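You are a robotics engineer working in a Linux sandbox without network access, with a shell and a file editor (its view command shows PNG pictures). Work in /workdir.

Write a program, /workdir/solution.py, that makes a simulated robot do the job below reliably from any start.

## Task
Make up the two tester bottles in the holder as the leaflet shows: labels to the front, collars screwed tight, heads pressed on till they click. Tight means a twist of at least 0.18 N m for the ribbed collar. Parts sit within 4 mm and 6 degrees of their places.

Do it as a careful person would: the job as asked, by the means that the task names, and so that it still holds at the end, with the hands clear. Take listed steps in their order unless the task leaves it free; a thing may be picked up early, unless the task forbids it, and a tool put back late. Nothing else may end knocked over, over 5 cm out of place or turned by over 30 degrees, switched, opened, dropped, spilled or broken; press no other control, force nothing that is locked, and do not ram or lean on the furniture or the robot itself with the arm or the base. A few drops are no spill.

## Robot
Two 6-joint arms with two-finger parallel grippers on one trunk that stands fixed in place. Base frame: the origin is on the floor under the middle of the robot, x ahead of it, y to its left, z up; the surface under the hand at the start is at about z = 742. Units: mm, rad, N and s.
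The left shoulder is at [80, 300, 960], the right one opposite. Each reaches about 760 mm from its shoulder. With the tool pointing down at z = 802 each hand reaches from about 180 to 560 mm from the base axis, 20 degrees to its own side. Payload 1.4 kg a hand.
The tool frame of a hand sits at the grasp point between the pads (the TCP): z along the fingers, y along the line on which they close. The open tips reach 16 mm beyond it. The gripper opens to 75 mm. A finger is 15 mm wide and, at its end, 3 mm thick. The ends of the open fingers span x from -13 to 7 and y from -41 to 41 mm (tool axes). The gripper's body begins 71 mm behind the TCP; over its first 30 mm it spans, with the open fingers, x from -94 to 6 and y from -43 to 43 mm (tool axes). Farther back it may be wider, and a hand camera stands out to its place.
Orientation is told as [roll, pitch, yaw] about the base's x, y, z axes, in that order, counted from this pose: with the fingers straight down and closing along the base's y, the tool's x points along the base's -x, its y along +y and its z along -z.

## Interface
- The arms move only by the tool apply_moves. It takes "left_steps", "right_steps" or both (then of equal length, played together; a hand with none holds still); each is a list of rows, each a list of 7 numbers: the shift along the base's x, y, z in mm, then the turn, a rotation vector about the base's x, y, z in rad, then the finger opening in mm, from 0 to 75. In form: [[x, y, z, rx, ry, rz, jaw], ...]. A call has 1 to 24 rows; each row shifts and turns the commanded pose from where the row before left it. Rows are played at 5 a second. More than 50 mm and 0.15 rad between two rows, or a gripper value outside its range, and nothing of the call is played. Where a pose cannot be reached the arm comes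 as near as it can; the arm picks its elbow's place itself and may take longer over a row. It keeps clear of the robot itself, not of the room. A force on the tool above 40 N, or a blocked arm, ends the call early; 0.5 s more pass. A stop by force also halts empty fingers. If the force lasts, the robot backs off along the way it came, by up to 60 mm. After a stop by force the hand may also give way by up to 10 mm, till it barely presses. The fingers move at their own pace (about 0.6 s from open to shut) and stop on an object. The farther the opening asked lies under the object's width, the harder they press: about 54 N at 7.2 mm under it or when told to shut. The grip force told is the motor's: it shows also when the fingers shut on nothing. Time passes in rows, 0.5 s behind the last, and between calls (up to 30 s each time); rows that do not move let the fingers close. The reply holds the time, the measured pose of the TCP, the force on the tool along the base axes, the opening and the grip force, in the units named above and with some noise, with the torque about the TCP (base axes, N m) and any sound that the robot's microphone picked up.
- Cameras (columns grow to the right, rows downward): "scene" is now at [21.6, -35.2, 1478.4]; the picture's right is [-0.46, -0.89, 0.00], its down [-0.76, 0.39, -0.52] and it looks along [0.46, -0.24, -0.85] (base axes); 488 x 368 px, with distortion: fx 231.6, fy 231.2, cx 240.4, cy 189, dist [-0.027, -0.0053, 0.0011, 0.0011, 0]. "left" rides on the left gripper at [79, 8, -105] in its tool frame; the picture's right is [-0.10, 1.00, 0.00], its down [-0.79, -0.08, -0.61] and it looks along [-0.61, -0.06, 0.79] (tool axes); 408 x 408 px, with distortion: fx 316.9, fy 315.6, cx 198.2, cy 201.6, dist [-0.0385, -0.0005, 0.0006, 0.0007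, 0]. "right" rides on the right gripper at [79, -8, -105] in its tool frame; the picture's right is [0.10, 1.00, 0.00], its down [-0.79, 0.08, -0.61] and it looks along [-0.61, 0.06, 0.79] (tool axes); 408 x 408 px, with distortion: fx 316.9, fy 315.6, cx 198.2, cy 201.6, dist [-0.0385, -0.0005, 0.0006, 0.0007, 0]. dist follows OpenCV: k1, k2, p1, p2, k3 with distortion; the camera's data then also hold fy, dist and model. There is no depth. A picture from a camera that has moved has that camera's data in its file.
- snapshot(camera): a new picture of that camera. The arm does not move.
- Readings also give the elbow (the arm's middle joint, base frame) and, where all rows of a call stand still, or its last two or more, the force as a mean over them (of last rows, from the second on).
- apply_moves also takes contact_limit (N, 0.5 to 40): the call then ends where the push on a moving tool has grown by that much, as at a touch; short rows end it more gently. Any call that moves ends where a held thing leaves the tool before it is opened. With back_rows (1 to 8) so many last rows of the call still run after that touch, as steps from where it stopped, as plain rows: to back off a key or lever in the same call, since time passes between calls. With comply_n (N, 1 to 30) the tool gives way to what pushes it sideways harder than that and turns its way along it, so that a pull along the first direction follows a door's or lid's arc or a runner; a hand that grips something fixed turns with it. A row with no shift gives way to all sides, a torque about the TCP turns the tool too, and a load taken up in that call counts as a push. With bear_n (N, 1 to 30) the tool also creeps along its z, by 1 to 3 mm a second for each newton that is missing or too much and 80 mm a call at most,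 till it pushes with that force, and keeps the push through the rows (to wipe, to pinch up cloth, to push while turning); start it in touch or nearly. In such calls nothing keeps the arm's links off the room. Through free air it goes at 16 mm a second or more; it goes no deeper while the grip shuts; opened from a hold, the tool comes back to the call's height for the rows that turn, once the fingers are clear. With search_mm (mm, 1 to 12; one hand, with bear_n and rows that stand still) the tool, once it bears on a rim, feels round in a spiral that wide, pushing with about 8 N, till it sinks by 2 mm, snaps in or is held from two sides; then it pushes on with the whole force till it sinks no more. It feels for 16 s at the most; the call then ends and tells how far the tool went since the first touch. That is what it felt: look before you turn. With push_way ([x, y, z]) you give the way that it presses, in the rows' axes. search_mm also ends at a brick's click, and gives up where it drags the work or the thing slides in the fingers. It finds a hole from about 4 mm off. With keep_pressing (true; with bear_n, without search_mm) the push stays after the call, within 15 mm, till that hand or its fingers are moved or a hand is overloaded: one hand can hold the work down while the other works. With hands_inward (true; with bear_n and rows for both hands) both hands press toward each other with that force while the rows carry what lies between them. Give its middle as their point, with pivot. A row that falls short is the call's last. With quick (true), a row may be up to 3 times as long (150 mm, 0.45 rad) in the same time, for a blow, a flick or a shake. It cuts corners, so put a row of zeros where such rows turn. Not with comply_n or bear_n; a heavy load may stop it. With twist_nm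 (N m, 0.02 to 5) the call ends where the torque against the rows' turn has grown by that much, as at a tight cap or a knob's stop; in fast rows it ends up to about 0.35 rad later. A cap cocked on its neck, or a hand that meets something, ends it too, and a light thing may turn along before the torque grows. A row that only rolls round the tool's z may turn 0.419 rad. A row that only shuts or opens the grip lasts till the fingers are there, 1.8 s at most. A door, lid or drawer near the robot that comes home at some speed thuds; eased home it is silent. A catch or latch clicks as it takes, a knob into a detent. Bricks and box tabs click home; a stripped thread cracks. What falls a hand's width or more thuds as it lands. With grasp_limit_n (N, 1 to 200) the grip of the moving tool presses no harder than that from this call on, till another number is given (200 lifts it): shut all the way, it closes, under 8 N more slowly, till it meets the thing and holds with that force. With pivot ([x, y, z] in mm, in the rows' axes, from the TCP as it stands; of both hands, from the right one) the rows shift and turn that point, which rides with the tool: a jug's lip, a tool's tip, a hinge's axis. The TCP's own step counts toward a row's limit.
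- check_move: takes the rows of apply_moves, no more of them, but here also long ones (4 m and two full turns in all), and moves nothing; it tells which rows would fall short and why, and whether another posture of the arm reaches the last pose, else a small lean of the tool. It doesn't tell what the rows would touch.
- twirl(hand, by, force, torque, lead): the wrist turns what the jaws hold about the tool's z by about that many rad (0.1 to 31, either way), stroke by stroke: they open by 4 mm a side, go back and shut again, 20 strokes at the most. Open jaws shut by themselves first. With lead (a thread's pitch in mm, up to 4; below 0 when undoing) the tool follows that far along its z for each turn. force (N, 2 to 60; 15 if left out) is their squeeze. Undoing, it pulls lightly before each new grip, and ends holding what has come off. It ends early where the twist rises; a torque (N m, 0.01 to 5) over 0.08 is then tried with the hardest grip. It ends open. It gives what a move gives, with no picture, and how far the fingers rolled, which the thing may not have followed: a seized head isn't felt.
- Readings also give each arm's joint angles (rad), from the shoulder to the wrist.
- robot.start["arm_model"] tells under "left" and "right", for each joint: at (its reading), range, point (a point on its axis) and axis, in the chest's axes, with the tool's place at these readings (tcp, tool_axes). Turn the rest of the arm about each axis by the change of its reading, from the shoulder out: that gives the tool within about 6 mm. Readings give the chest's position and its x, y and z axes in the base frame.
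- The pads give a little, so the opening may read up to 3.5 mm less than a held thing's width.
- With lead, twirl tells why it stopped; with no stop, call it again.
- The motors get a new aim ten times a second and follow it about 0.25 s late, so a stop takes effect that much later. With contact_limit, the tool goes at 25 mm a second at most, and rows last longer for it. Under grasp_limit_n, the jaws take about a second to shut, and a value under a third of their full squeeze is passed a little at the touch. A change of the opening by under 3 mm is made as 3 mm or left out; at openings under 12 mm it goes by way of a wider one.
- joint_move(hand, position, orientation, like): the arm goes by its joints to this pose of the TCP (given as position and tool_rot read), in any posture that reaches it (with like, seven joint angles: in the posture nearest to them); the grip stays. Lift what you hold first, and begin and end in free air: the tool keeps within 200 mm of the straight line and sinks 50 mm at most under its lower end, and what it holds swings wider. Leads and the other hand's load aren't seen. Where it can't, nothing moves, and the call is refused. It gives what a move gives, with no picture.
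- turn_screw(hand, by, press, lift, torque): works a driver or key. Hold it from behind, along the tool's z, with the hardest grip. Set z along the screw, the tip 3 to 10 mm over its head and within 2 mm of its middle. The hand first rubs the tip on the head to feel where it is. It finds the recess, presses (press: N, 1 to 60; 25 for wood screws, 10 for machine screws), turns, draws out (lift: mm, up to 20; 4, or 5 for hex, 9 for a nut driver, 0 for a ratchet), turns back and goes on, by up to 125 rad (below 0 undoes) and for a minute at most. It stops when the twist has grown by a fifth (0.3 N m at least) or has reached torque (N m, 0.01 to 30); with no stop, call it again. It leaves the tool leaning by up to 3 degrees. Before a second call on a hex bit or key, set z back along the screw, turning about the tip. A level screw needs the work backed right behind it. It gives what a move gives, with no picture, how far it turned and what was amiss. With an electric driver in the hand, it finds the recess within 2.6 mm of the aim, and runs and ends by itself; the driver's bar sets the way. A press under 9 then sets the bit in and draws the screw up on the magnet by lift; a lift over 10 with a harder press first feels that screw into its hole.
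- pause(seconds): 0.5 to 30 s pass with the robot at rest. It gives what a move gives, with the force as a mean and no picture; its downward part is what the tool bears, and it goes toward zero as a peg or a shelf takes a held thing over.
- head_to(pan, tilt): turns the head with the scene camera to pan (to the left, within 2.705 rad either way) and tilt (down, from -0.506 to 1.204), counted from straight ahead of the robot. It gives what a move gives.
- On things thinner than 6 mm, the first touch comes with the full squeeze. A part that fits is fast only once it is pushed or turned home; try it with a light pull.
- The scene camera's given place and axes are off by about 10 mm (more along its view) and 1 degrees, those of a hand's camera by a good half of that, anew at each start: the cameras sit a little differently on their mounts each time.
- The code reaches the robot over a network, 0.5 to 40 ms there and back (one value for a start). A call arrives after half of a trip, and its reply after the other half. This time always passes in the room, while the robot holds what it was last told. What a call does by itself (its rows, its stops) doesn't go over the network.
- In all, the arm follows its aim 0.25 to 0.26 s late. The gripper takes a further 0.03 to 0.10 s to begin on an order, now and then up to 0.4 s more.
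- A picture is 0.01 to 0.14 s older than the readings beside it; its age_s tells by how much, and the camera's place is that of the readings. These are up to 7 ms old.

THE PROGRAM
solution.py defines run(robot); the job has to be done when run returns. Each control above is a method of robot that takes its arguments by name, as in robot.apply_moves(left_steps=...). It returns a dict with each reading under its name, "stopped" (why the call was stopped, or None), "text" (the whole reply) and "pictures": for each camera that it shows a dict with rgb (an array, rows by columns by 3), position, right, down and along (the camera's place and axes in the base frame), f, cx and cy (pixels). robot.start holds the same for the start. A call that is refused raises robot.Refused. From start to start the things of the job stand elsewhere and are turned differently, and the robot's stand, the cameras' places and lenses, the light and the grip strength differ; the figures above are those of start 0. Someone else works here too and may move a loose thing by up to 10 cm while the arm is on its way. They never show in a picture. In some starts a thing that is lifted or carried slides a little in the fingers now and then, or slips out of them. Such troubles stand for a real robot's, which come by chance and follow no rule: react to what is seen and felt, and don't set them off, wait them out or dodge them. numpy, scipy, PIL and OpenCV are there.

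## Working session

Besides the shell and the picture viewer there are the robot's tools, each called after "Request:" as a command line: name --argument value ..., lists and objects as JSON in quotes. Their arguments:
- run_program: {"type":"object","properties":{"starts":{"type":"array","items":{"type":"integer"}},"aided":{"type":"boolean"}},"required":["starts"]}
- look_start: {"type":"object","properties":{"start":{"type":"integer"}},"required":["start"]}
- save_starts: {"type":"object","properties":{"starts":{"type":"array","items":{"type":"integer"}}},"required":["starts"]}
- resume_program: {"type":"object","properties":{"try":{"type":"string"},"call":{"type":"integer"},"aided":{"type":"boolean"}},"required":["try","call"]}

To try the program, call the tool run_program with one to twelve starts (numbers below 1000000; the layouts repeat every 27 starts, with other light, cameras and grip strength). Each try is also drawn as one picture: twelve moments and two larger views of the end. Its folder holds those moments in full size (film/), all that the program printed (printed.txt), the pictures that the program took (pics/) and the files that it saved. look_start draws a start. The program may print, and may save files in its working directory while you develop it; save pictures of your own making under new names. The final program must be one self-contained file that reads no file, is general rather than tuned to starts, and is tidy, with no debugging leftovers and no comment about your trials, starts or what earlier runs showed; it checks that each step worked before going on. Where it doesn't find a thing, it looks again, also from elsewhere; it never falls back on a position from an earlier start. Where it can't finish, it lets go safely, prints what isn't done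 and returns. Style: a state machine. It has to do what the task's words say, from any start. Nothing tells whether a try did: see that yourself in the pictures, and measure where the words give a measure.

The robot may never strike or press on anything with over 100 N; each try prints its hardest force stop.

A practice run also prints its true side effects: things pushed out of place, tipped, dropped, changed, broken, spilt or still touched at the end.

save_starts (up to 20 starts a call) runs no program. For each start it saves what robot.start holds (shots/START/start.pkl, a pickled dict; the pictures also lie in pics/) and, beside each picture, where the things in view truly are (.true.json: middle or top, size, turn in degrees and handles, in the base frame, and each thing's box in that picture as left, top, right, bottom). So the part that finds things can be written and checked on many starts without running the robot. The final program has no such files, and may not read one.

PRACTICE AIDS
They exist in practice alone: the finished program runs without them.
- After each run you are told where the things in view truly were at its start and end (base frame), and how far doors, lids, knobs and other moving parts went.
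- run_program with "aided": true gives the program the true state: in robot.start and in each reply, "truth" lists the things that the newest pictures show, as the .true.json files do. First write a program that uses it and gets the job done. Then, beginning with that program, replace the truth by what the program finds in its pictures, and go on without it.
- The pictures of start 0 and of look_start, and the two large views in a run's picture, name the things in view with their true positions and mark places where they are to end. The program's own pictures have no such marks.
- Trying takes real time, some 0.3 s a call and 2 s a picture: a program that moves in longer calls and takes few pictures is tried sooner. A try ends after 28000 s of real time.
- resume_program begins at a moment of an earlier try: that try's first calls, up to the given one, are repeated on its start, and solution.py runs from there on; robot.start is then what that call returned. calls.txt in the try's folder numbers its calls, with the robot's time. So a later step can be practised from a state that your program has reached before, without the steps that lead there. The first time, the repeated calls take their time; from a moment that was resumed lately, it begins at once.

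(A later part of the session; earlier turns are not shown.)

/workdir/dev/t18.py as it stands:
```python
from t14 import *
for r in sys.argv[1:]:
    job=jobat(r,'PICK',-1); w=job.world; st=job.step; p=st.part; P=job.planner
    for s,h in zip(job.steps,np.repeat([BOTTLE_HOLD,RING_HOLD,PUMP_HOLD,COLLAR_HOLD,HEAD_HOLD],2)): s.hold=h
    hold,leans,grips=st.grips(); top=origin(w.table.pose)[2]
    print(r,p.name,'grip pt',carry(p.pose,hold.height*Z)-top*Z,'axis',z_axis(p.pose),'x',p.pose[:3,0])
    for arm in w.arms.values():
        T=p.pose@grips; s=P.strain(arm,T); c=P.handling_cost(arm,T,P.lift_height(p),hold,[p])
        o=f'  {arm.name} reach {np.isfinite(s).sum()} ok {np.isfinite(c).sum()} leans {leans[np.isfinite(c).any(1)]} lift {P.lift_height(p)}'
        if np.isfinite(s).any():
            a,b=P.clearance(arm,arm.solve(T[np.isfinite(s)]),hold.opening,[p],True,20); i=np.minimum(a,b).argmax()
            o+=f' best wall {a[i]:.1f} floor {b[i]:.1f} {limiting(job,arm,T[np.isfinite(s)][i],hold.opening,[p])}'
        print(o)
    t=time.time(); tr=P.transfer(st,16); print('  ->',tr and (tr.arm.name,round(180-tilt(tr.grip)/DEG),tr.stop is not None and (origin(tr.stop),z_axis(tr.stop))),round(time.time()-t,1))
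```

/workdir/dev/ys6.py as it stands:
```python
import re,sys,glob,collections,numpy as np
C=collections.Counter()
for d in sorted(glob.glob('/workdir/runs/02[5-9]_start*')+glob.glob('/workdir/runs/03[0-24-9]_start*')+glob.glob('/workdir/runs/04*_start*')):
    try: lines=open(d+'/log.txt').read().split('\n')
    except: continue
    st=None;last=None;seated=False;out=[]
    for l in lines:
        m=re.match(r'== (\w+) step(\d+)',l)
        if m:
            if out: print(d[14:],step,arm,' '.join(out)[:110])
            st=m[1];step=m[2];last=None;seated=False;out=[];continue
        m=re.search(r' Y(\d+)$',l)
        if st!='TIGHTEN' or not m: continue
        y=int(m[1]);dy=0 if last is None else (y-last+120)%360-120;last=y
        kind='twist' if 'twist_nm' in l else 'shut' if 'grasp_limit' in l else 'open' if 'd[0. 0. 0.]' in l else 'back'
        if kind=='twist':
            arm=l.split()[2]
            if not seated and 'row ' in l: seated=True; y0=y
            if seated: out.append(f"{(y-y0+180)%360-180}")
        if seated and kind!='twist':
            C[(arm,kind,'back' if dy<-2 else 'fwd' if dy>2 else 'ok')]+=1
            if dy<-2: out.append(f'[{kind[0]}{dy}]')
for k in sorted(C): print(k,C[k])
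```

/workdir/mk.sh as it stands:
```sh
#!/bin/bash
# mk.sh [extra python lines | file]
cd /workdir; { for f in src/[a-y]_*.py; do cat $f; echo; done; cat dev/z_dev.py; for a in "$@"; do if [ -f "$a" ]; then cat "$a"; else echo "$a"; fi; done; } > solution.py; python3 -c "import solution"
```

```bash
cd /workdir && grep -n 'hold\.height\|\.grips()\|spare\|toppled' src/*.py | cut -c1-170; grep 'find he\|find pu[01]\|find grbo\|find pibo' runs/034_start{31,34,36,39,43,44,45}/log.txt | grep -v ' t0 \| t1 ' | cut -c10-140; sed -n '/^class Shape/,/^    def distance/p' src/b_shapes.py; grep -n -A12 'def bottle_shape' src/b_shapes.py; grep -n -A2 '^BACKDROP' src/b_shapes.py
```

```text
src/f_planner.py:13:    The spare hold serves to stand it up when it has toppled."""
src/f_planner.py:19:    spare: "Hold" = None
src/f_planner.py:63:    def toppled(self):
src/f_planner.py:68:        hold = self.hold.spare if self.toppled and self.hold.spare else self.hold
src/f_planner.py:69:        leans = np.arange(-165, 181, 15) if self.toppled else np.arange(0, 61, 10)
src/f_planner.py:78:        middle = carry(self.offset, self.hold.height * Z) - self.hold.height * Z
src/f_planner.py:171:        a spare hold, upright on the table; None if there is none. After setbacks, chance has a say."""
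src/f_planner.py:173:        hold, leans, grips = step.grips()
src/f_planner.py:174:        hold, spare = replace(hold, slack=slack), hold is not step.hold
src/f_planner.py:184:        if spare:
src/f_planner.py:188:            stops = self.stops(part, step.toppled)
src/f_planner.py:191:            after = np.where(lying | (not spare), np.inf, 0)
src/f_planner.py:219:        hold, _, grips = step.grips()
src/j_job.py:8:                   spare=Hold(height=10, width=32, force=20, pad=(0, 0, 10.5)))
src/j_job.py:10:                 spare=Hold(height=14.5, width=24, force=20, pad=(0, 0, 12), azimuths=(-130, -50, 0, 50, 130, 180)))
src/j_job.py:166:            pinch = place @ shift(step.hold.height * Z)
src/j_job.py:256:        across, pinch = arm.pose[:3, 1], carry(part.pose, self.transfer.hold.height * Z)
src/j_job.py:374:        pinch = step.part.pose @ shift(step.hold.height * Z)
start31/log.txt:  find pibo False [587.6 219.1 812.3] h5 t11 ([647.0, 375.0, 758.0], -4.0, 90)
start31/log.txt:  find pibo True [623.3 285.8 769.4] h94 t97 ([647.0, 375.0, 758.0], -4.0, 90)
start34/log.txt:  find he0 True [ 350.7 -472.6  741.3] h9 t3 ([321.0, -468.0, 760.0], -83.0, 0)
start34/log.txt:  find pu1 True [ 599.5 -361.9  752.1] h-104 t87 ([415.0, -150.0, 858.0], -68.0, 0)
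start36/log.txt:  find he0 False [481.2  96.  940.8] h19 t10 ([306.0, -51.0, 755.0], 71.0, 180)
start36/log.txt:  find he0 False [481.2  96.  940.8] h19 t10 ([306.0, -51.0, 755.0], 71.0, 180)
start36/log.txt:  find he0 True [324.6 -51.4 749.5] h-20 t21 ([306.0, -51.0, 755.0], 71.0, 180)
start36/log.txt:  find he0 True [326.4 -49.7 765.6] h-19 t179 ([306.0, -51.0, 755.0], 71.0, 180)
start36/log.txt:  find he0 True [304.8 -35.1 766.6] h-25 t178 ([285.0, -36.0, 755.0], 65.0, 180)
start36/log.txt:  find he0 True [287.2 -19.7 750.5] h-33 t64 ([262.0, -27.0, 755.0], 64.0, 180)
start39/log.txt:  find pu1 True [486.2 -88.1 790.2] h66 t109 ([509.0, -36.0, 761.0], -22.0, 99)
start43/log.txt:  find pu1 True [ 526.5 -303.3  747.6] h-138 t88 ([574.0, -242.0, 750.0], -50.0, 86)
start44/log.txt:  find pu1 False [ 493.4 -253.5  964.1] h19 t2 ([468.0, -36.0, 865.0], -63.0, 0)
start44/log.txt:  find pu1 False [ 493.4 -253.5  964.1] h19 t2 ([468.0, -36.0, 865.0], -63.0, 0)
start44/log.txt:  find pu1 True [ 664.8 -214.8  794.6] h85 t101 ([468.0, -36.0, 865.0], -63.0, 0)
start44/log.txt:  find pu1 False [ 664.8 -214.8  794.6] h85 t101 ([468.0, -36.0, 865.0], -63.0, 0)
start44/log.txt:  find pu1 True [645.5 -76.2 797.5] h84 t103 ([468.0, -36.0, 865.0], -63.0, 0)
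start45/log.txt:  find grbo True [599.2 181.5 768.9] h177 t95 ([671.0, 185.0, 767.0], -92.0, 95)
class Shape:
    """Some solids, the first of which has the paint that the thing is best told by. It can rest with any
    of the directions in ups pointing up, most likely with the first."""

    def __init__(self, solids, balls=(), ups=(Z,)):
        self.solids, self.paint = solids, PAINT[solids[0].paint]
        self.balls = np.vstack([np.zeros((0, 4)), *balls])
        self.edges = np.vstack([solid.edges for solid in solids])
        self.corners = np.vstack([solid.corners for solid in solids])
        self.box = bounding_planes(self.corners, np.vstack([np.eye(3), -np.eye(3)]))
        self.middle = (self.corners.min(0) + self.corners.max(0)) / 2
        self.round = np.isclose(*np.ptp(self.corners, axis=0)[:2])
        turns = np.array([inverse(aligned(np.eye(4), np.array(up))) for up in ups])
        self.attitudes = shift(-carry(turns, self.corners).min(1) * Z - carry(turns, self.middle) * (X + Y)) @ turns

    def distance(self, points, matters=np.inf):
215:def bottle_shape(paint):
216-    return Shape([bottle_body(paint), barrel(paint, SHOULDER_TOP - 0.1, NECK_TOP, 11.8, bore=8.5),
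217-                  sticker("label", (-19.3, 0, 77.7), (0, 38, 54.8)), sticker("band", (-19.3, 0, 110.7), (0, 38, 11.1))],
218-                 [beads((x, y, 10), (x, y, 120), 10) for x in (-9, 9) for y in (-18, 0, 18)]
219-                 + [beads(135 * Z, 148 * Z, 12)], [Z, X, -X, Y, -Y])
220-
221-
222-def ring_shape(paint):
223-    return Shape([barrel(paint, 0.15, 11.85, 18.35, bore=13.4)], [[(*(14 * out + 6 * Z), 5) for out in compass(12)]], [Z, X])
224-
225-
226-# The robot's own parts: a finger (at zero opening) and the palm in the tool's frame, then the links.
227-FINGER_OUTLINE = np.array([(6.4, 24.16, -52.4), (6, 7.53, -11.81), (5.94, 2.65, 15.72), (4.69, 0.25, 16.34),
258:BACKDROP = Shape([block("other", (445, 0, 300), (400, 2400, 600))])
259-
260-
```

```bash
cd /workdir && ./mk.sh && cat /tmp/t17.txt | grep -v '\[\]'; wc -l /tmp/t17.txt
```

```text
034 42 ['pibo e2 y-179', 'pibo e3 y-179']
034 33 ['pibo e24 y-144', 'pibo e23 y-146']
033 15 ['pibo e14 y-178', 'pibo e14 y178']
032 52 ['grbo e7 y-179', 'grbo e7 y-179']
24 /tmp/t17.txt
```

Request:
run_program --starts '[35,46,50,54,55,56,57,58,59,60,61,63]' --aided true

```text
start 35: the program ran to its end; ended at 772 s after 590 calls; force stops 0; side effects: none; picture: runs/035_start35/film.png
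truly, at the start (base frame, mm): green bottle middle [541.0, 99.0, 826.0], turned -76.0 degrees; green neck ring middle [408.0, 175.0, 751.0], turned -86.0 degrees; pump middle [520.0, -314.0, 851.0], turned -94.0 degrees; pink bottle middle [531.0, 203.0, 826.0], turned -92.0 degrees; pink neck ring middle [403.0, 103.0, 750.0], turned 174.0 degrees; pump middle [516.0, -384.0, 851.0], turned -94.0 degrees; ribbed collar middle [450.0, -264.0, 756.0], turned 24.0 degrees; pump head middle [416.0, -366.0, 757.0], turned -94.0 degrees; ribbed collar middle [432.0, -317.0, 756.0], turned -94.0 degrees; pump head middle [412.0, -416.0, 757.0], turned -94.0 degrees; pump board middle [470.0, -346.0, 822.0], turned -94.0 degrees; bottle holder middle [451.0, -89.0, 764.0], turned -92.0 degrees; bottle board middle [490.0, 155.0, 742.0], turned -92.0 degrees
truly, at the end (base frame, mm): green bottle middle [458.0, -39.0, 830.0], turned -93.0 degrees; green neck ring middle [457.0, -38.0, 884.0], turned -95.0 degrees; pump middle [459.0, -38.0, 855.0], turned -62.0 degrees; pink bottle middle [453.0, -139.0, 830.0], turned -92.0 degrees; pink neck ring middle [453.0, -139.0, 884.0], turned 153.0 degrees; pump middle [453.0, -139.0, 855.0], turned -57.0 degrees; ribbed collar middle [453.0, -139.0, 905.0], turned 46.0 degrees; pump head middle [445.0, -37.0, 949.0], turned -95.0 degrees; ribbed collar middle [458.0, -39.0, 905.0], turned -125.0 degrees; pump head middle [440.0, -139.0, 949.0], turned -94.0 degrees; pump board middle [470.0, -346.0, 822.0], turned -94.0 degrees
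Both testers are made up.

start 46: the program ran to its end; ended at 531 s after 271 calls; force stops 0; side effects: none; picture: runs/035_start46/film.png
truly, at the start (base frame, mm): green bottle middle [556.0, 198.0, 824.0], turned -176.0 degrees; green neck ring middle [630.0, 236.0, 742.0], turned -33.0 degrees; pump middle [624.0, -189.0, 849.0], turned -84.0 degrees; pink bottle middle [549.0, 349.0, 824.0], turned 33.0 degrees; pink neck ring middle [436.0, 238.0, 750.0], turned 25.0 degrees; pump middle [632.0, -259.0, 849.0], turned -84.0 degrees; ribbed collar middle [532.0, -156.0, 754.0], turned -84.0 degrees; pump head middle [530.0, -259.0, 755.0], turned -84.0 degrees; ribbed collar middle [538.0, -208.0, 754.0], turned -84.0 degrees; pump head middle [543.0, -313.0, 755.0], turned 59.0 degrees; bottle board middle [505.0, 266.0, 740.0], turned -79.0 degrees
truly, at the end (base frame, mm): green bottle middle [516.0, 69.0, 828.0], turned -82.0 degrees; green neck ring middle [516.0, 69.0, 882.0], turned -59.0 degrees; pump middle [516.0, 13.0, 755.0], turned 105.0 degrees; pink bottle middle [531.0, -30.0, 828.0], turned -82.0 degrees; pink neck ring middle [532.0, -30.0, 882.0], turned 18.0 degrees; pump middle [517.0, 69.0, 853.0], turned -71.0 degrees; ribbed collar middle [532.0, -156.0, 754.0], turned -84.0 degrees; pump head middle [530.0, -259.0, 755.0], turned -84.0 degrees; ribbed collar middle [537.0, -208.0, 754.0], turned -84.0 degrees; pump head middle [543.0, -313.0, 755.0], turned 59.0 degrees
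pump for the green bottle: the right arm stopped in row 10 (right hand): the held thing left the tool; the commanded pose is now the measured one
pump for the pink bottle: it can't be got at
pump for the pink bottle: it can't be got at
pump for the pink bottle: it can't be got at
pump for the pink bottle: it can't be got at
pump for the pink bottle: it can't be got at
pump for the pink bottle: it can't be got at
pump for the pink bottle: it can't be got at
pump for the pink bottle: it can't be got at
pump for the pink bottle: it can't be got at
Not done: pump for the pink bottle; collar for the green bottle; collar for the pink bottle; head for the green bottle; head for the pink bottle

start 50: the program ran to its end; ended at 782 s after 555 calls; force stops 0; side effects: none; picture: runs/035_start50/film.png
truly, at the start (base frame, mm): green bottle middle [450.0, 308.0, 825.0], turned -84.0 degrees; green neck ring middle [322.0, 435.0, 750.0], turned 70.0 degrees; pump middle [563.0, -79.0, 850.0], turned -77.0 degrees; pink bottle middle [422.0, 446.0, 825.0], turned 119.0 degrees; pink neck ring middle [433.0, 367.0, 751.0], turned 4.0 degrees; pump middle [578.0, -147.0, 850.0], turned -77.0 degrees; ribbed collar middle [468.0, -56.0, 755.0], turned -77.0 degrees; pump head middle [478.0, -159.0, 756.0], turned -77.0 degrees; ribbed collar middle [479.0, -107.0, 755.0], turned -77.0 degrees; pump head middle [489.0, -208.0, 756.0], turned -77.0 degrees; bottle board middle [405.0, 354.0, 741.0], turned -84.0 degrees; bottle holder middle [439.0, 118.0, 763.0], turned -77.0 degrees
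truly, at the end (base frame, mm): green bottle middle [432.0, 169.0, 829.0], turned -77.0 degrees; green neck ring middle [431.0, 168.0, 883.0], turned -67.0 degrees; pump middle [433.0, 168.0, 854.0], turned -52.0 degrees; pink bottle middle [454.0, 70.0, 829.0], turned -77.0 degrees; pink neck ring middle [453.0, 70.0, 883.0], turned -102.0 degrees; pump middle [454.0, 70.0, 854.0], turned -51.0 degrees; ribbed collar middle [454.0, 70.0, 904.0], turned -151.0 degrees; pump head middle [420.0, 166.0, 949.0], turned -78.0 degrees; ribbed collar middle [432.0, 169.0, 904.0], turned -73.0 degrees; pump head middle [441.0, 68.0, 949.0], turned -80.0 degrees; bottle board middle [405.0, 354.0, 741.0], turned -84.0 degrees
Both testers are made up.

start 54: the program ran to its end; ended at 818 s after 563 calls; force stops 0; side effects: none; picture: runs/035_start54/film.png
truly, at the start (base frame, mm): green bottle middle [530.0, -23.0, 834.0], turned 27.0 degrees; green neck ring middle [397.0, 76.0, 756.0], turned -99.0 degrees; pump middle [417.0, -440.0, 858.0], turned -104.0 degrees; pink bottle middle [531.0, 63.0, 834.0], turned -104.0 degrees; pink neck ring middle [371.0, -28.0, 756.0], turned 112.0 degrees; pump middle [400.0, -508.0, 858.0], turned -104.0 degrees; ribbed collar middle [342.0, -377.0, 764.0], turned -104.0 degrees; pump head middle [305.0, -473.0, 765.0], turned -104.0 degrees; ribbed collar middle [329.0, -428.0, 764.0], turned -104.0 degrees; pump head middle [293.0, -522.0, 765.0], turned -104.0 degrees; bottle holder middle [393.0, -208.0, 772.0], turned -104.0 degrees; pump board middle [362.0, -462.0, 830.0], turned -104.0 degrees; bottle board middle [480.0, 23.0, 750.0], turned -104.0 degrees
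truly, at the end (base frame, mm): green bottle middle [409.0, -161.0, 838.0], turned -104.0 degrees; green neck ring middle [409.0, -161.0, 892.0], turned -129.0 degrees; pump middle [410.0, -161.0, 862.0], turned -59.0 degrees; pink bottle middle [386.0, -258.0, 838.0], turned -104.0 degrees; pink neck ring middle [385.0, -257.0, 892.0], turned 107.0 degrees; pump middle [386.0, -257.0, 862.0], turned -39.0 degrees; ribbed collar middle [386.0, -258.0, 913.0], turned -102.0 degrees; pump head middle [398.0, -157.0, 957.0], turned -106.0 degrees; ribbed collar middle [409.0, -161.0, 913.0], turned -23.0 degrees; pump head middle [373.0, -254.0, 957.0], turned -106.0 degrees; pump board middle [362.0, -462.0, 830.0], turned -104.0 degrees; bottle holder middle [393.0, -208.0, 772.0], turned -104.0 degrees; teal t-shirt middle [526.0, -718.0, 773.0], its own corners (two of the hem, then the upper outer ends) [[583.0, -750.0, 747.0], [576.0, -658.0, 747.0], [553.0, -625.0, 747.0], [550.0, -808.0, 747.0]], the middle of its top edge [435.0, -674.0, 747.0], 20% lying open
head for the pink bottle: its nozzle points another way than it seemed
head for the pink bottle: it is not where it was
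Both testers are made up.

start 55: the program ran to its end; ended at 784 s after 569 calls; force stops 0; side effects: none; picture: runs/035_start55/film.png
truly, at the start (base frame, mm): green bottle middle [578.0, 166.0, 821.0], turned -107.0 degrees; green neck ring middle [472.0, 256.0, 745.0], turned -87.0 degrees; pump middle [498.0, -234.0, 846.0], turned -102.0 degrees; pink bottle middle [608.0, 261.0, 821.0], turned -107.0 degrees; pink neck ring middle [524.0, 217.0, 747.0], turned 19.0 degrees; pump middle [483.0, -303.0, 846.0], turned -102.0 degrees; ribbed collar middle [426.0, -142.0, 750.0], turned -21.0 degrees; pump head middle [387.0, -271.0, 752.0], turned -102.0 degrees; ribbed collar middle [410.0, -225.0, 751.0], turned -102.0 degrees; pump head middle [376.0, -320.0, 752.0], turned -102.0 degrees; pump board middle [444.0, -259.0, 817.0], turned -102.0 degrees; bottle holder middle [467.0, -3.0, 759.0], turned -102.0 degrees
truly, at the end (base frame, mm): green bottle middle [481.0, 44.0, 825.0], turned -102.0 degrees; green neck ring middle [480.0, 44.0, 879.0], turned -137.0 degrees; pump middle [482.0, 44.0, 850.0], turned -73.0 degrees; pink bottle middle [461.0, -53.0, 825.0], turned -103.0 degrees; pink neck ring middle [460.0, -53.0, 879.0], turned -41.0 degrees; pump middle [461.0, -53.0, 850.0], turned -35.0 degrees; ribbed collar middle [481.0, 44.0, 900.0], turned -73.0 degrees; pump head middle [470.0, 47.0, 944.0], turned -104.0 degrees; ribbed collar middle [461.0, -53.0, 900.0], turned -97.0 degrees; pump head middle [449.0, -50.0, 944.0], turned -105.0 degrees; pump board middle [444.0, -259.0, 817.0], turned -102.0 degrees
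Both testers are made up.

start 56: the program ran to its end; ended at 892 s after 612 calls; force stops 0; side effects: none; picture: runs/035_start56/film.png
truly, at the start (base frame, mm): green bottle middle [524.0, 74.0, 833.0], turned -97.0 degrees; green neck ring middle [427.0, 152.0, 759.0], turned -75.0 degrees; pump middle [465.0, -324.0, 858.0], turned -100.0 degrees; pink bottle middle [558.0, 203.0, 833.0], turned -174.0 degrees; pink neck ring middle [410.0, 77.0, 759.0], turned -163.0 degrees; pump middle [453.0, -393.0, 858.0], turned -100.0 degrees; ribbed collar middle [386.0, -266.0, 763.0], turned -100.0 degrees; pump head middle [375.0, -382.0, 762.0], turned 78.0 degrees; ribbed collar middle [377.0, -318.0, 763.0], turned -100.0 degrees; pump head middle [346.0, -414.0, 764.0], turned -100.0 degrees; pump board middle [412.0, -350.0, 829.0], turned -100.0 degrees; bottle holder middle [427.0, -94.0, 771.0], turned -100.0 degrees; bottle board middle [490.0, 129.0, 749.0], turned -97.0 degrees
truly, at the end (base frame, mm): green bottle middle [440.0, -45.0, 837.0], turned -100.0 degrees; green neck ring middle [440.0, -45.0, 891.0], turned -100.0 degrees; pump middle [441.0, -45.0, 862.0], turned -69.0 degrees; pink bottle middle [423.0, -144.0, 837.0], turned -102.0 degrees; pink neck ring middle [423.0, -143.0, 891.0], turned 179.0 degrees; pump middle [424.0, -144.0, 862.0], turned -58.0 degrees; ribbed collar middle [440.0, -45.0, 912.0], turned -116.0 degrees; pump head middle [377.0, -383.0, 762.0], turned 70.0 degrees; ribbed collar middle [423.0, -144.0, 912.0], turned -97.0 degrees; pump head middle [428.0, -42.0, 956.0], turned -102.0 degrees; pump board middle [412.0, -350.0, 829.0], turned -100.0 degrees; teal t-shirt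 middle [591.0, -595.0, 773.0], its own corners (two of the hem, then the upper outer ends) [[650.0, -624.0, 747.0], [637.0, -533.0, 747.0], [612.0, -501.0, 746.0], [620.0, -683.0, 746.0]], the middle of its top edge [497.0, -557.0, 747.0], 20% lying open
head for the pink bottle: it can't be got at
head for the pink bottle: it can't be got at
head for the pink bottle: it can't be got at
head for the pink bottle: it can't be got at
head for the pink bottle: it can't be got at
head for the pink bottle: it can't be got at
head for the pink bottle: it can't be got at
head for the pink bottle: it can't be got at
head for the pink bottle: it can't be got at
Not done: head for the pink bottle

start 57: the program ran to its end; ended at 984 s after 723 calls; force stops 0; side effects: none; picture: runs/035_start57/film.png
truly, at the start (base frame, mm): green bottle middle [513.0, 99.0, 831.0], turned -90.0 degrees; green neck ring middle [457.0, 159.0, 757.0], turned 156.0 degrees; pump middle [523.0, -308.0, 855.0], turned -90.0 degrees; pink bottle middle [513.0, 199.0, 831.0], turned -90.0 degrees; pink neck ring middle [415.0, 93.0, 757.0], turned -1.0 degrees; ribbed collar middle [435.0, -264.0, 761.0], turned -90.0 degrees; pump head middle [422.0, -366.0, 762.0], turned -90.0 degrees; ribbed collar middle [435.0, -316.0, 761.0], turned -90.0 degrees; pump head middle [421.0, -416.0, 762.0], turned -90.0 degrees; pump board middle [475.0, -343.0, 827.0], turned -90.0 degrees; bottle holder middle [443.0, -83.0, 769.0], turned -89.0 degrees; bottle board middle [473.0, 149.0, 747.0], turned -90.0 degrees
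truly, at the end (base frame, mm): green bottle middle [446.0, -33.0, 835.0], turned -89.0 degrees; green neck ring middle [445.0, -35.0, 889.0], turned 126.0 degrees; pump middle [447.0, -34.0, 859.0], turned -45.0 degrees; pink bottle middle [448.0, -133.0, 835.0], turned -89.0 degrees; pink neck ring middle [447.0, -132.0, 889.0], turned -104.0 degrees; pump middle [449.0, -132.0, 859.0], turned 6.0 degrees; ribbed collar middle [446.0, -33.0, 910.0], turned -28.0 degrees; pump head middle [434.0, -34.0, 954.0], turned -90.0 degrees; ribbed collar middle [448.0, -133.0, 910.0], turned -59.0 degrees; pump head middle [436.0, -132.0, 954.0], turned -91.0 degrees; pump board middle [475.0, -341.0, 827.0], turned -91.0 degrees
collar for the pink bottle: it did not go down tight
Both testers are made up.

start 58: the program ran to its end; ended at 737 s after 527 calls; force stops 0; side effects: none; picture: runs/035_start58/film.png
truly, at the start (base frame, mm): green bottle middle [517.0, 233.0, 822.0], turned -98.0 degrees; pump middle [508.0, -159.0, 847.0], turned -92.0 degrees; pink bottle middle [504.0, 359.0, 822.0], turned -87.0 degrees; pink neck ring middle [447.0, 383.0, 748.0], turned -13.0 degrees; pump middle [505.0, -229.0, 847.0], turned -92.0 degrees; ribbed collar middle [441.0, -89.0, 752.0], turned -141.0 degrees; pump head middle [405.0, -214.0, 753.0], turned -92.0 degrees; ribbed collar middle [420.0, -165.0, 752.0], turned -92.0 degrees; pump head middle [403.0, -264.0, 753.0], turned -92.0 degrees; bottle holder middle [438.0, 63.0, 760.0], turned -92.0 degrees; bottle board middle [467.0, 307.0, 738.0], turned -87.0 degrees; pump board middle [459.0, -192.0, 818.0], turned -92.0 degrees
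truly, at the end (base frame, mm): green bottle middle [444.0, 113.0, 826.0], turned -92.0 degrees; green neck ring middle [443.0, 113.0, 880.0], turned -43.0 degrees; pump middle [445.0, 113.0, 851.0], turned -66.0 degrees; pink bottle middle [441.0, 13.0, 826.0], turned -92.0 degrees; pink neck ring middle [440.0, 14.0, 880.0], turned -57.0 degrees; pump middle [441.0, 14.0, 851.0], turned -63.0 degrees; ribbed collar middle [444.0, 113.0, 901.0], turned -153.0 degrees; pump head middle [428.0, 15.0, 946.0], turned -95.0 degrees; ribbed collar middle [441.0, 14.0, 901.0], turned -84.0 degrees; pump head middle [432.0, 114.0, 946.0], turned -95.0 degrees; bottle board middle [467.0, 307.0, 738.0], turned -87.0 degrees
pink bottle for the holder: it is not where it was
Both testers are made up.

start 59: the program ran to its end; ended at 740 s after 526 calls; force stops 0; side effects: none; picture: runs/035_start59/film.png
truly, at the start (base frame, mm): green bottle middle [518.0, 7.0, 833.0], turned -99.0 degrees; green neck ring middle [589.0, 35.0, 751.0], turned 28.0 degrees; pump middle [464.0, -405.0, 858.0], turned -99.0 degrees; pink bottle middle [533.0, 106.0, 833.0], turned -99.0 degrees; pink neck ring middle [405.0, 110.0, 757.0], turned 148.0 degrees; pump middle [453.0, -474.0, 858.0], turned -99.0 degrees; ribbed collar middle [383.0, -349.0, 763.0], turned -99.0 degrees; pump head middle [355.0, -448.0, 764.0], turned -99.0 degrees; ribbed collar middle [375.0, -400.0, 763.0], turned -99.0 degrees; pump head middle [348.0, -497.0, 764.0], turned -99.0 degrees; pump board middle [411.0, -432.0, 829.0], turned -99.0 degrees; bottle board middle [486.0, 62.0, 749.0], turned -99.0 degrees
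truly, at the end (base frame, mm): green bottle middle [432.0, -126.0, 837.0], turned -99.0 degrees; green neck ring middle [433.0, -126.0, 891.0], turned 6.0 degrees; pump middle [432.0, -127.0, 862.0], turned -57.0 degrees; pink bottle middle [417.0, -226.0, 837.0], turned -99.0 degrees; pink neck ring middle [416.0, -225.0, 891.0], turned 107.0 degrees; pump middle [417.0, -225.0, 862.0], turned -59.0 degrees; ribbed collar middle [432.0, -126.0, 912.0], turned -52.0 degrees; pump head middle [419.0, -125.0, 956.0], turned -101.0 degrees; ribbed collar middle [417.0, -226.0, 912.0], turned -40.0 degrees; pump head middle [404.0, -223.0, 956.0], turned -101.0 degrees; pump board middle [411.0, -432.0, 829.0], turned -99.0 degrees
Both testers are made up.

start 60: the program ran to its end; ended at 837 s after 591 calls; force stops 0; side effects: none; picture: runs/035_start60/film.png
truly, at the start (base frame, mm): green bottle middle [579.0, 113.0, 837.0], turned -106.0 degrees; green neck ring middle [489.0, 258.0, 762.0], turned 74.0 degrees; pump middle [502.0, -283.0, 862.0], turned -104.0 degrees; pink bottle middle [606.0, 209.0, 837.0], turned -106.0 degrees; pink neck ring middle [546.0, 184.0, 763.0], turned -108.0 degrees; pump middle [485.0, -351.0, 862.0], turned -104.0 degrees; ribbed collar middle [415.0, -222.0, 767.0], turned 71.0 degrees; pump head middle [390.0, -317.0, 768.0], turned -104.0 degrees; ribbed collar middle [414.0, -271.0, 767.0], turned -104.0 degrees; pump head middle [378.0, -365.0, 768.0], turned -104.0 degrees; bottle board middle [554.0, 172.0, 753.0], turned -106.0 degrees; pump board middle [447.0, -306.0, 833.0], turned -104.0 degrees; teal t-shirt middle [610.0, -562.0, 777.0], its own corners (two of the hem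, then the upper outer ends) [[667.0, -594.0, 751.0], [660.0, -503.0, 751.0], [637.0, -469.0, 751.0], [633.0, -652.0, 751.0]], the middle of its top edge [518.0, -517.0, 751.0], 20% lying open; bottle holder middle [479.0, -51.0, 775.0], turned -104.0 degrees; orange towel middle [817.0, 334.0, 776.0], its own corners [[834.0, 207.0, 751.0], [776.0, 353.0, 753.0], [867.0, 363.0, 787.0], [833.0, 250.0, 792.0]], 17% lying open
truly, at the end (base frame, mm): green bottle middle [495.0, -4.0, 841.0], turned -104.0 degrees; green neck ring middle [495.0, -4.0, 895.0], turned 21.0 degrees; pump middle [496.0, -4.0, 866.0], turned -71.0 degrees; pink bottle middle [471.0, -101.0, 841.0], turned -104.0 degrees; pink neck ring middle [471.0, -101.0, 895.0], turned -122.0 degrees; pump middle [472.0, -101.0, 866.0], turned -21.0 degrees; ribbed collar middle [471.0, -101.0, 916.0], turned 99.0 degrees; pump head middle [484.0, 0.0, 961.0], turned -106.0 degrees; ribbed collar middle [495.0, -4.0, 916.0], turned -136.0 degrees; pump head middle [459.0, -98.0, 961.0], turned -106.0 degrees; pump board middle [447.0, -306.0, 833.0], turned -104.0 degrees
collar for the pink bottle: it is not where it was
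Both testers are made up.

start 61: the program ran to its end; ended at 813 s after 594 calls; force stops 0; side effects: none; picture: runs/035_start61/film.png
truly, at the start (base frame, mm): green bottle middle [517.0, -28.0, 831.0], turned -110.0 degrees; green neck ring middle [439.0, 117.0, 756.0], turned 18.0 degrees; pump middle [421.0, -430.0, 856.0], turned -104.0 degrees; pink bottle middle [552.0, 66.0, 831.0], turned -110.0 degrees; pink neck ring middle [441.0, -22.0, 757.0], turned -74.0 degrees; pump middle [404.0, -498.0, 856.0], turned -104.0 degrees; ribbed collar middle [346.0, -367.0, 761.0], turned -104.0 degrees; pump head middle [322.0, -468.0, 762.0], turned -83.0 degrees; ribbed collar middle [334.0, -417.0, 761.0], turned -104.0 degrees; pump head middle [297.0, -511.0, 762.0], turned -104.0 degrees; pump board middle [366.0, -452.0, 827.0], turned -104.0 degrees; bottle holder middle [398.0, -197.0, 769.0], turned -104.0 degrees; bottle board middle [497.0, 33.0, 747.0], turned -110.0 degrees
truly, at the end (base frame, mm): green bottle middle [415.0, -150.0, 835.0], turned -104.0 degrees; green neck ring middle [414.0, -150.0, 889.0], turned -58.0 degrees; pump middle [415.0, -150.0, 860.0], turned -41.0 degrees; pink bottle middle [391.0, -246.0, 835.0], turned -104.0 degrees; pink neck ring middle [391.0, -246.0, 889.0], turned -117.0 degrees; pump middle [392.0, -246.0, 860.0], turned -55.0 degrees; ribbed collar middle [415.0, -150.0, 910.0], turned -11.0 degrees; pump head middle [403.0, -146.0, 954.0], turned -107.0 degrees; ribbed collar middle [391.0, -246.0, 910.0], turned -39.0 degrees; pump head middle [379.0, -243.0, 954.0], turned -107.0 degrees; pump board middle [366.0, -452.0, 827.0], turned -104.0 degrees; teal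 t-shirt middle [530.0, -708.0, 771.0], its own corners (two of the hem, then the upper outer ends) [[586.0, -740.0, 745.0], [579.0, -649.0, 745.0], [557.0, -615.0, 744.0], [553.0, -798.0, 744.0]], the middle of its top edge [438.0, -663.0, 745.0], 20% lying open
Both testers are made up.

start 63: the program ran to its end; ended at 961 s after 661 calls; force stops 0; side effects: none; picture: runs/035_start63/film.png
truly, at the start (base frame, mm): green bottle middle [527.0, 227.0, 820.0], turned 18.0 degrees; green neck ring middle [493.0, 358.0, 746.0], turned -84.0 degrees; pump middle [537.0, -184.0, 845.0], turned -92.0 degrees; pink bottle middle [551.0, 331.0, 820.0], turned -92.0 degrees; pink neck ring middle [616.0, 202.0, 738.0], turned -133.0 degrees; pump middle [534.0, -254.0, 845.0], turned -92.0 degrees; ribbed collar middle [471.0, -129.0, 750.0], turned -159.0 degrees; pump head middle [434.0, -238.0, 751.0], turned -92.0 degrees; ribbed collar middle [449.0, -189.0, 750.0], turned -92.0 degrees; pump head middle [432.0, -288.0, 751.0], turned -92.0 degrees; bottle board middle [509.0, 283.0, 736.0], turned -92.0 degrees; pump board middle [488.0, -217.0, 816.0], turned -92.0 degrees
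truly, at the end (base frame, mm): green bottle middle [475.0, 90.0, 824.0], turned -93.0 degrees; green neck ring middle [474.0, 90.0, 878.0], turned -134.0 degrees; pump middle [476.0, 90.0, 849.0], turned -43.0 degrees; pink bottle middle [471.0, -10.0, 824.0], turned -93.0 degrees; pink neck ring middle [470.0, -9.0, 878.0], turned -168.0 degrees; pump middle [471.0, -10.0, 849.0], turned -63.0 degrees; ribbed collar middle [475.0, 90.0, 899.0], turned -176.0 degrees; pump head middle [463.0, 91.0, 943.0], turned -96.0 degrees; ribbed collar middle [471.0, -10.0, 899.0], turned -103.0 degrees; pump head middle [458.0, -9.0, 943.0], turned -95.0 degrees
green bottle for the holder: the left arm stopped in row 20 (left hand): the held thing left the tool; the commanded pose is now the measured one
Both testers are made up.
```

```bash
cd /workdir && for s in 46 63; do grep -B3 -A12 'Trouble.*held thing' runs/035_start$s/log.txt | grep -v '^  p' | cut -c1-190; done; python3 dev/ys6.py | grep ^035; grep -E 'find he|^!!' runs/035_start56/log.txt | head -5; grep -v '\[\]' /tmp/t17.txt; wc -l /tmp/t17.txt
```

```text
== CARRY step4 pump call201 cpu49
   c202 t250 r n12 d[-107.2  256.4    0.3] r[-1.3  0.5 22.3] j0  -> [ 554.7   13.1 1110.9] F[-1.  -0.8 -1.3] M[0.04, 0.01, 0.04] g0.0/8.3 stopped in row 10 (right hand): the held thing left 
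!! Trouble the right arm stopped in row 10 (right hand): the held thing left the tool; the commanded pose is now the meas
== RECOVER step4 pump call202 cpu49
   c203 t251 l n2 d[0. 0. 0.] r[0. 0. 0.] j52  -> [ 219.8  510.3 1044.8] F[-0.4 -0.3  0.3] M[0.0, 0.06, 0.02] g52.4/0.2  
   c204 t252 r n2 d[0. 0. 0.] r[0. 0. 0.] j0  -> [ 554.8   13.  1110.8] F[ 0.1  0.7 -1.1] M[-0.02, -0.02, 0.02] g0.0/8.5  
   c205 t256 r n20 d[-344.8 -520.3  -68.2] r[  8.   42.8 -79.1] j0  -> [ 210.3 -509.7 1044.1] F[ 2.4 -1.1  1.4] M[-0.07, 0.02, -0.04] g0.0/8.3  
      lag [-0.4  2.5 -1.4] [ 4.1 -1.7  6.5  3.9 -2.1 -3.9]
== CHOOSE step4 pump call205 cpu49
== LOCATE step4 pump call206 cpu49
   c207 t260 l n16 d[ 212.3 -464.1 -124.2] r[ -2.5   2.4 -64.9] j52  -> [432.   47.4 920.1] F[-4.3  2.1 -1.2] M[-0.03, 0.03, -0.03] g52.4/0.1  
      lag [-0.8 -1.9  0. ] [ 4.9  0.9 -1.5 -0.3  1.7  2.1]
   c208 t262 l n2 d[0. 0. 0.] r[0. 0. 0.] j75  -> [432.2  46.9 920.1] F[-2.5  1.7 -0.9] M[0.01, -0.02, 0.01] g75.0/0.1  
== CARRY step0 green bottle call47 cpu22
   c48 t85 l n24 d[ -49.1 -134.9   35. ] r[  -5.2    4.6 -109.1] j0  -> [460.   97.4 984.5] F[-0.1  1.5 -0.5] M[0.01, -0.03, -0.02] g0.0/26.5 stopped in row 20 (left hand): the held thing le
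!! Trouble the left arm stopped in row 20 (left hand): the held thing left the tool; the commanded pose is now the measur
== RECOVER step0 green bottle call48 cpu22
   c49 t86 l n2 d[0. 0. 0.] r[0. 0. 0.] j0  -> [460.   97.4 984.5] F[ 0.2 -0.3  0.3] M[-0.01, 0.01, -0.01] g0.0/27.0  
   c50 t87 r n2 d[0. 0. 0.] r[0. 0. 0.] j75  -> [ 233.5 -498.6 1034.5] F[ 0.1 -0.7  0. ] M[-0.04, -0.01, -0.03] g75.0/0.1  
   c51 t91 l n16 d[-228.9  416.2   57.6] r[ 0.2  8.2 98.6] j0  -> [ 231.3  513.8 1041.3] F[2.8 2.9 2.3] M[-0.04, 0.02, -0.06] g0.0/26.9  
== CHOOSE step0 green bottle call51 cpu22
== LOCATE step0 green bottle call52 cpu23
   c53 t94 l n13 d[ 140.1 -384.   -83.8] r[  0.6  -7.3 -71.7] j0  -> [370.4 129.7 958.7] F[-5.2  2.1 -1.8] M[-0.03, -0.07, 0.08] g0.0/26.7  
   c54 t96 l n2 d[0. 0. 0.] r[0. 0. 0.] j75  -> [370.2 128.9 958.4] F[0.3 0.1 1.1] M[-0.02, 0.02, 0.01] g75.0/0.0  
   c56 t99 l n13 d[-139.7  384.4   83.8] r[-0.6  7.3 71.9] j75  -> [ 232.   514.5 1041.5] F[1.8 2.7 1.8] M[-0.02, 0.03, -0.01] g75.0/0.0  
035_start35 6 l 0 3 [s-5] -2 -1 [s-6] -5 -5
035_start35 7 r 0 [s-7] -1 0 2 [s-4] 0 1
035_start50 6 l 0 25 29 [s-6] 23 [s-7] 16 16 16
035_start50 7 r 0 3 15 18 28 44 44 44 43 44
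035_start54 6 r 0 3 4 5 6 7
035_start54 7 r 0 [s-19] -2 [s-6] -1 [s-7] -2 [s-5] -2 [s-6] -1 [o-8] -1 0 0 4 9 10 11 10 13
035_start55 6 l 0 2 3 4 4
035_start55 7 r 0 [o-15] -3 [s-3] 1 [o-22] -1 -1 [o-24] 0 [s-7] 0 -1 1 4 5
035_start56 6 l 0 1 1 1 2
035_start56 7 r 0 [o-20] -3 -2 2 2 4 4 9 9 10 17 17 19 20 20
035_start57 6 l 0 [s-5] -1 [o-21] -2 3 [s-5] 2 4 4
035_start57 7 r 0 [s-11] -2 [o-20] 9 8 9 9 14 21 21 20 22 29 [s-7] 22 22 29 29 [s-15] 15 [s-40] -1 6 6 7 10 [o-17] 1 [s-8] -3 
035_start57 7 r 0 0 0 0
035_start58 6 l 0 2 3 4 5
035_start58 7 r 0 1 2 3 3
035_start59 6 r 0 1 2 3 3
035_start59 7 r 0 6 [s-12] -3 -2 0 0
035_start60 6 l 0 -1 [s-8] -4 [s-10] -1 1 1 3 3
035_start60 7 r 0 [o-21] 1 [s-17] 2 [s-6] -1 [s-3] -2 [o-22] 1 2 4 7 [s-10] 7 16 [s-29] 0 1 2 5 17 [s-7] 10 [s-4] 6 [s-6] 2 5
035_start61 6 r 0 [s-5] -5 2 3 [s-3] -1 [s-5] -6 -5
035_start61 7 r 0 0 [o-22] 1 [s-12] -5 -3 1 2 2
035_start63 6 l 0 1 1 [s-31] -5 [s-23] -3 [s-4] -5 [s-13] -5 [s-7] -3 -3 -2 -1 0
035_start63 7 r 0 2 5 6 21 21 21 22 22 22 22 22 22 22 22 22 22 22 22 23 23 25 26 26 26 26
  find he0 True [ 360.5 -380.6  752.8] h168 t20 ([375.0, -382.0, 762.0], 78.0, 19)
  find he1 True [ 358.5 -416.8  752.3] h-11 t0 ([346.0, -414.0, 764.0], -100.0, 0)
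  find he0 True [ 360.4 -377.3  760.3] h155 t25 ([377.0, -383.0, 762.0], 70.0, 24)
!! Trouble it can't be got at
!! Trouble it can't be got at
034 42 ['pibo e2 y-179', 'pibo e3 y-179']
034 33 ['pibo e24 y-144', 'pibo e23 y-146']
033 15 ['pibo e14 y-178', 'pibo e14 y178']
032 52 ['grbo e7 y-179', 'grbo e7 y-179']
032 48 ['pibo e16 y-180', 'pibo e15 y-180', 'MISS bobo']
029 2 ['MISS pubo']
027 21 ['pibo e18 y-178', 'pibo e18 y171']
025 23 ['pibo e14 y50', 'pibo e14 y51']
50 /tmp/t17.txt
```

```bash
cd /workdir/dev && python3 t18.py 035_56; grep -n -B6 -A8 'find he0 True . 360.4' ../runs/035_start56/log.txt | cut -c1-200; grep -A3 -m2 'step9' ../runs/035_start56/log.txt | cut -c1-200
```

```text
035_56 head grip pt [ 365.37 -375.2    25.99] axis [0.41 0.11 0.9 ] x [-0.85  0.42  0.33]
  left reach 0 ok 0 leans [] lift 25.0
  right reach 35 ok 0 leans [] lift 25.0 best wall 11.9 floor 3.1 (12, 'fing', 'post')
  -> None 2.8
750-      lag [-1.  -3.6  2.6] [-11.9  -3.3 -11.9  22.4  -2.6 -16.1]
751-== LOCATE step9 head call584 cpu115
752-   c585 t821 r n11 d[-49.8  23.9  68.3] r[-34.7  24.5  52.6] j0  -> [ 279.6 -369.7  900.9] F[ 2.9 -1.9  0.4] M[-0.01, 0.01, 0.01] g0.0/0.1  
753-      lag [-1.9 -1.1  3.4] [ -4.8  -3.6  -9.   19.    0.1 -10.6]
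754-   c586 t822 r n2 d[0. 0. 0.] r[0. 0. 0.] j75  -> [ 279.3 -370.   901.2] F[0.3 0.3 1.2] M[-0.02, -0.02, 0.01] g74.9/0.2  
755-  p205 r ho51:63 pubo330:89
756:  find he0 True [ 360.4 -377.3  760.3] h155 t25 ([377.0, -383.0, 762.0], 70.0, 24)
757-== PICK step9 head call587 cpu117
758-== RAKE step9 head call587 cpu123
759-!! Trouble it can't be got at
760-== RECOVER step9 head call587 cpu123
761-   c588 t831 l n2 d[0. 0. 0.] r[0. 0. 0.] j75  -> [ 232.   505.8 1035.4] F[1.3 0.4 0.5] M[-0.01, 0.01, 0.0] g74.9/0.0  
762-   c589 t832 r n2 d[0. 0. 0.] r[0. 0. 0.] j75  -> [ 279.3 -370.   901.2] F[ 0.6 -0.9  0.6] M[0.03, 0.04, 0.02] g74.9/0.1  
763-   c590 t834 r n7 d[ -38.4 -138.7  132. ] r[ -8.7 -12.9 -32.7] j75  -> [ 240.2 -507.9 1033.8] F[-1.6  2.8 -3.5] M[-0.03, 0.0, -0.02] g74.9/0.1  
764-== CHOOSE step9 head call590 cpu123
== PICK step9 head call572 cpu97
== RAKE step9 head call572 cpu104
   c573 t803 l n18 d[-145.9  437.8   62.1] r[  4.4  32.3 110.3] j75  -> [ 232.   505.8 1035.5] F[2.1 1.6 1.8] M[0.02, 0.01, 0.01] g74.9/0.0  
      lag [2.2 0.9 0.5] [  6.1  10.4 -11.7   3.7   5.5   8.8]
   c574 t804 r n2 d[0. 0. 0.] r[0. 0. 0.] j0  -> [ 423.5  -46.  1005. ] F[-1.1 -0.9 -2. ] M[0.03, -0.01, 0.0] g0.0/0.0  
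```

```bash
cd /workdir && ls && wc -l src/*.py && cat mk.sh && cp -r src src_v5
```

```text
dev
ed.py
lg.sh
mk.sh
pics
runs
shots
solution.py
src
src_v1
src_v2
src_v3
src_v4
start0
tab.py
   182 src/a_geometry.py
   260 src/b_shapes.py
   142 src/c_vision.py
   385 src/d_world.py
   130 src/e_finder.py
   339 src/f_planner.py
   143 src/g_hands.py
   102 src/h_eyes.py
   476 src/j_job.py
  2159 total
#!/bin/bash
# mk.sh [extra python lines | file]
cd /workdir; { for f in src/[a-y]_*.py; do cat $f; echo; done; cat dev/z_dev.py; for a in "$@"; do if [ -f "$a" ]; then cat "$a"; else echo "$a"; fi; done; } > solution.py; python3 -c "import solution"
```

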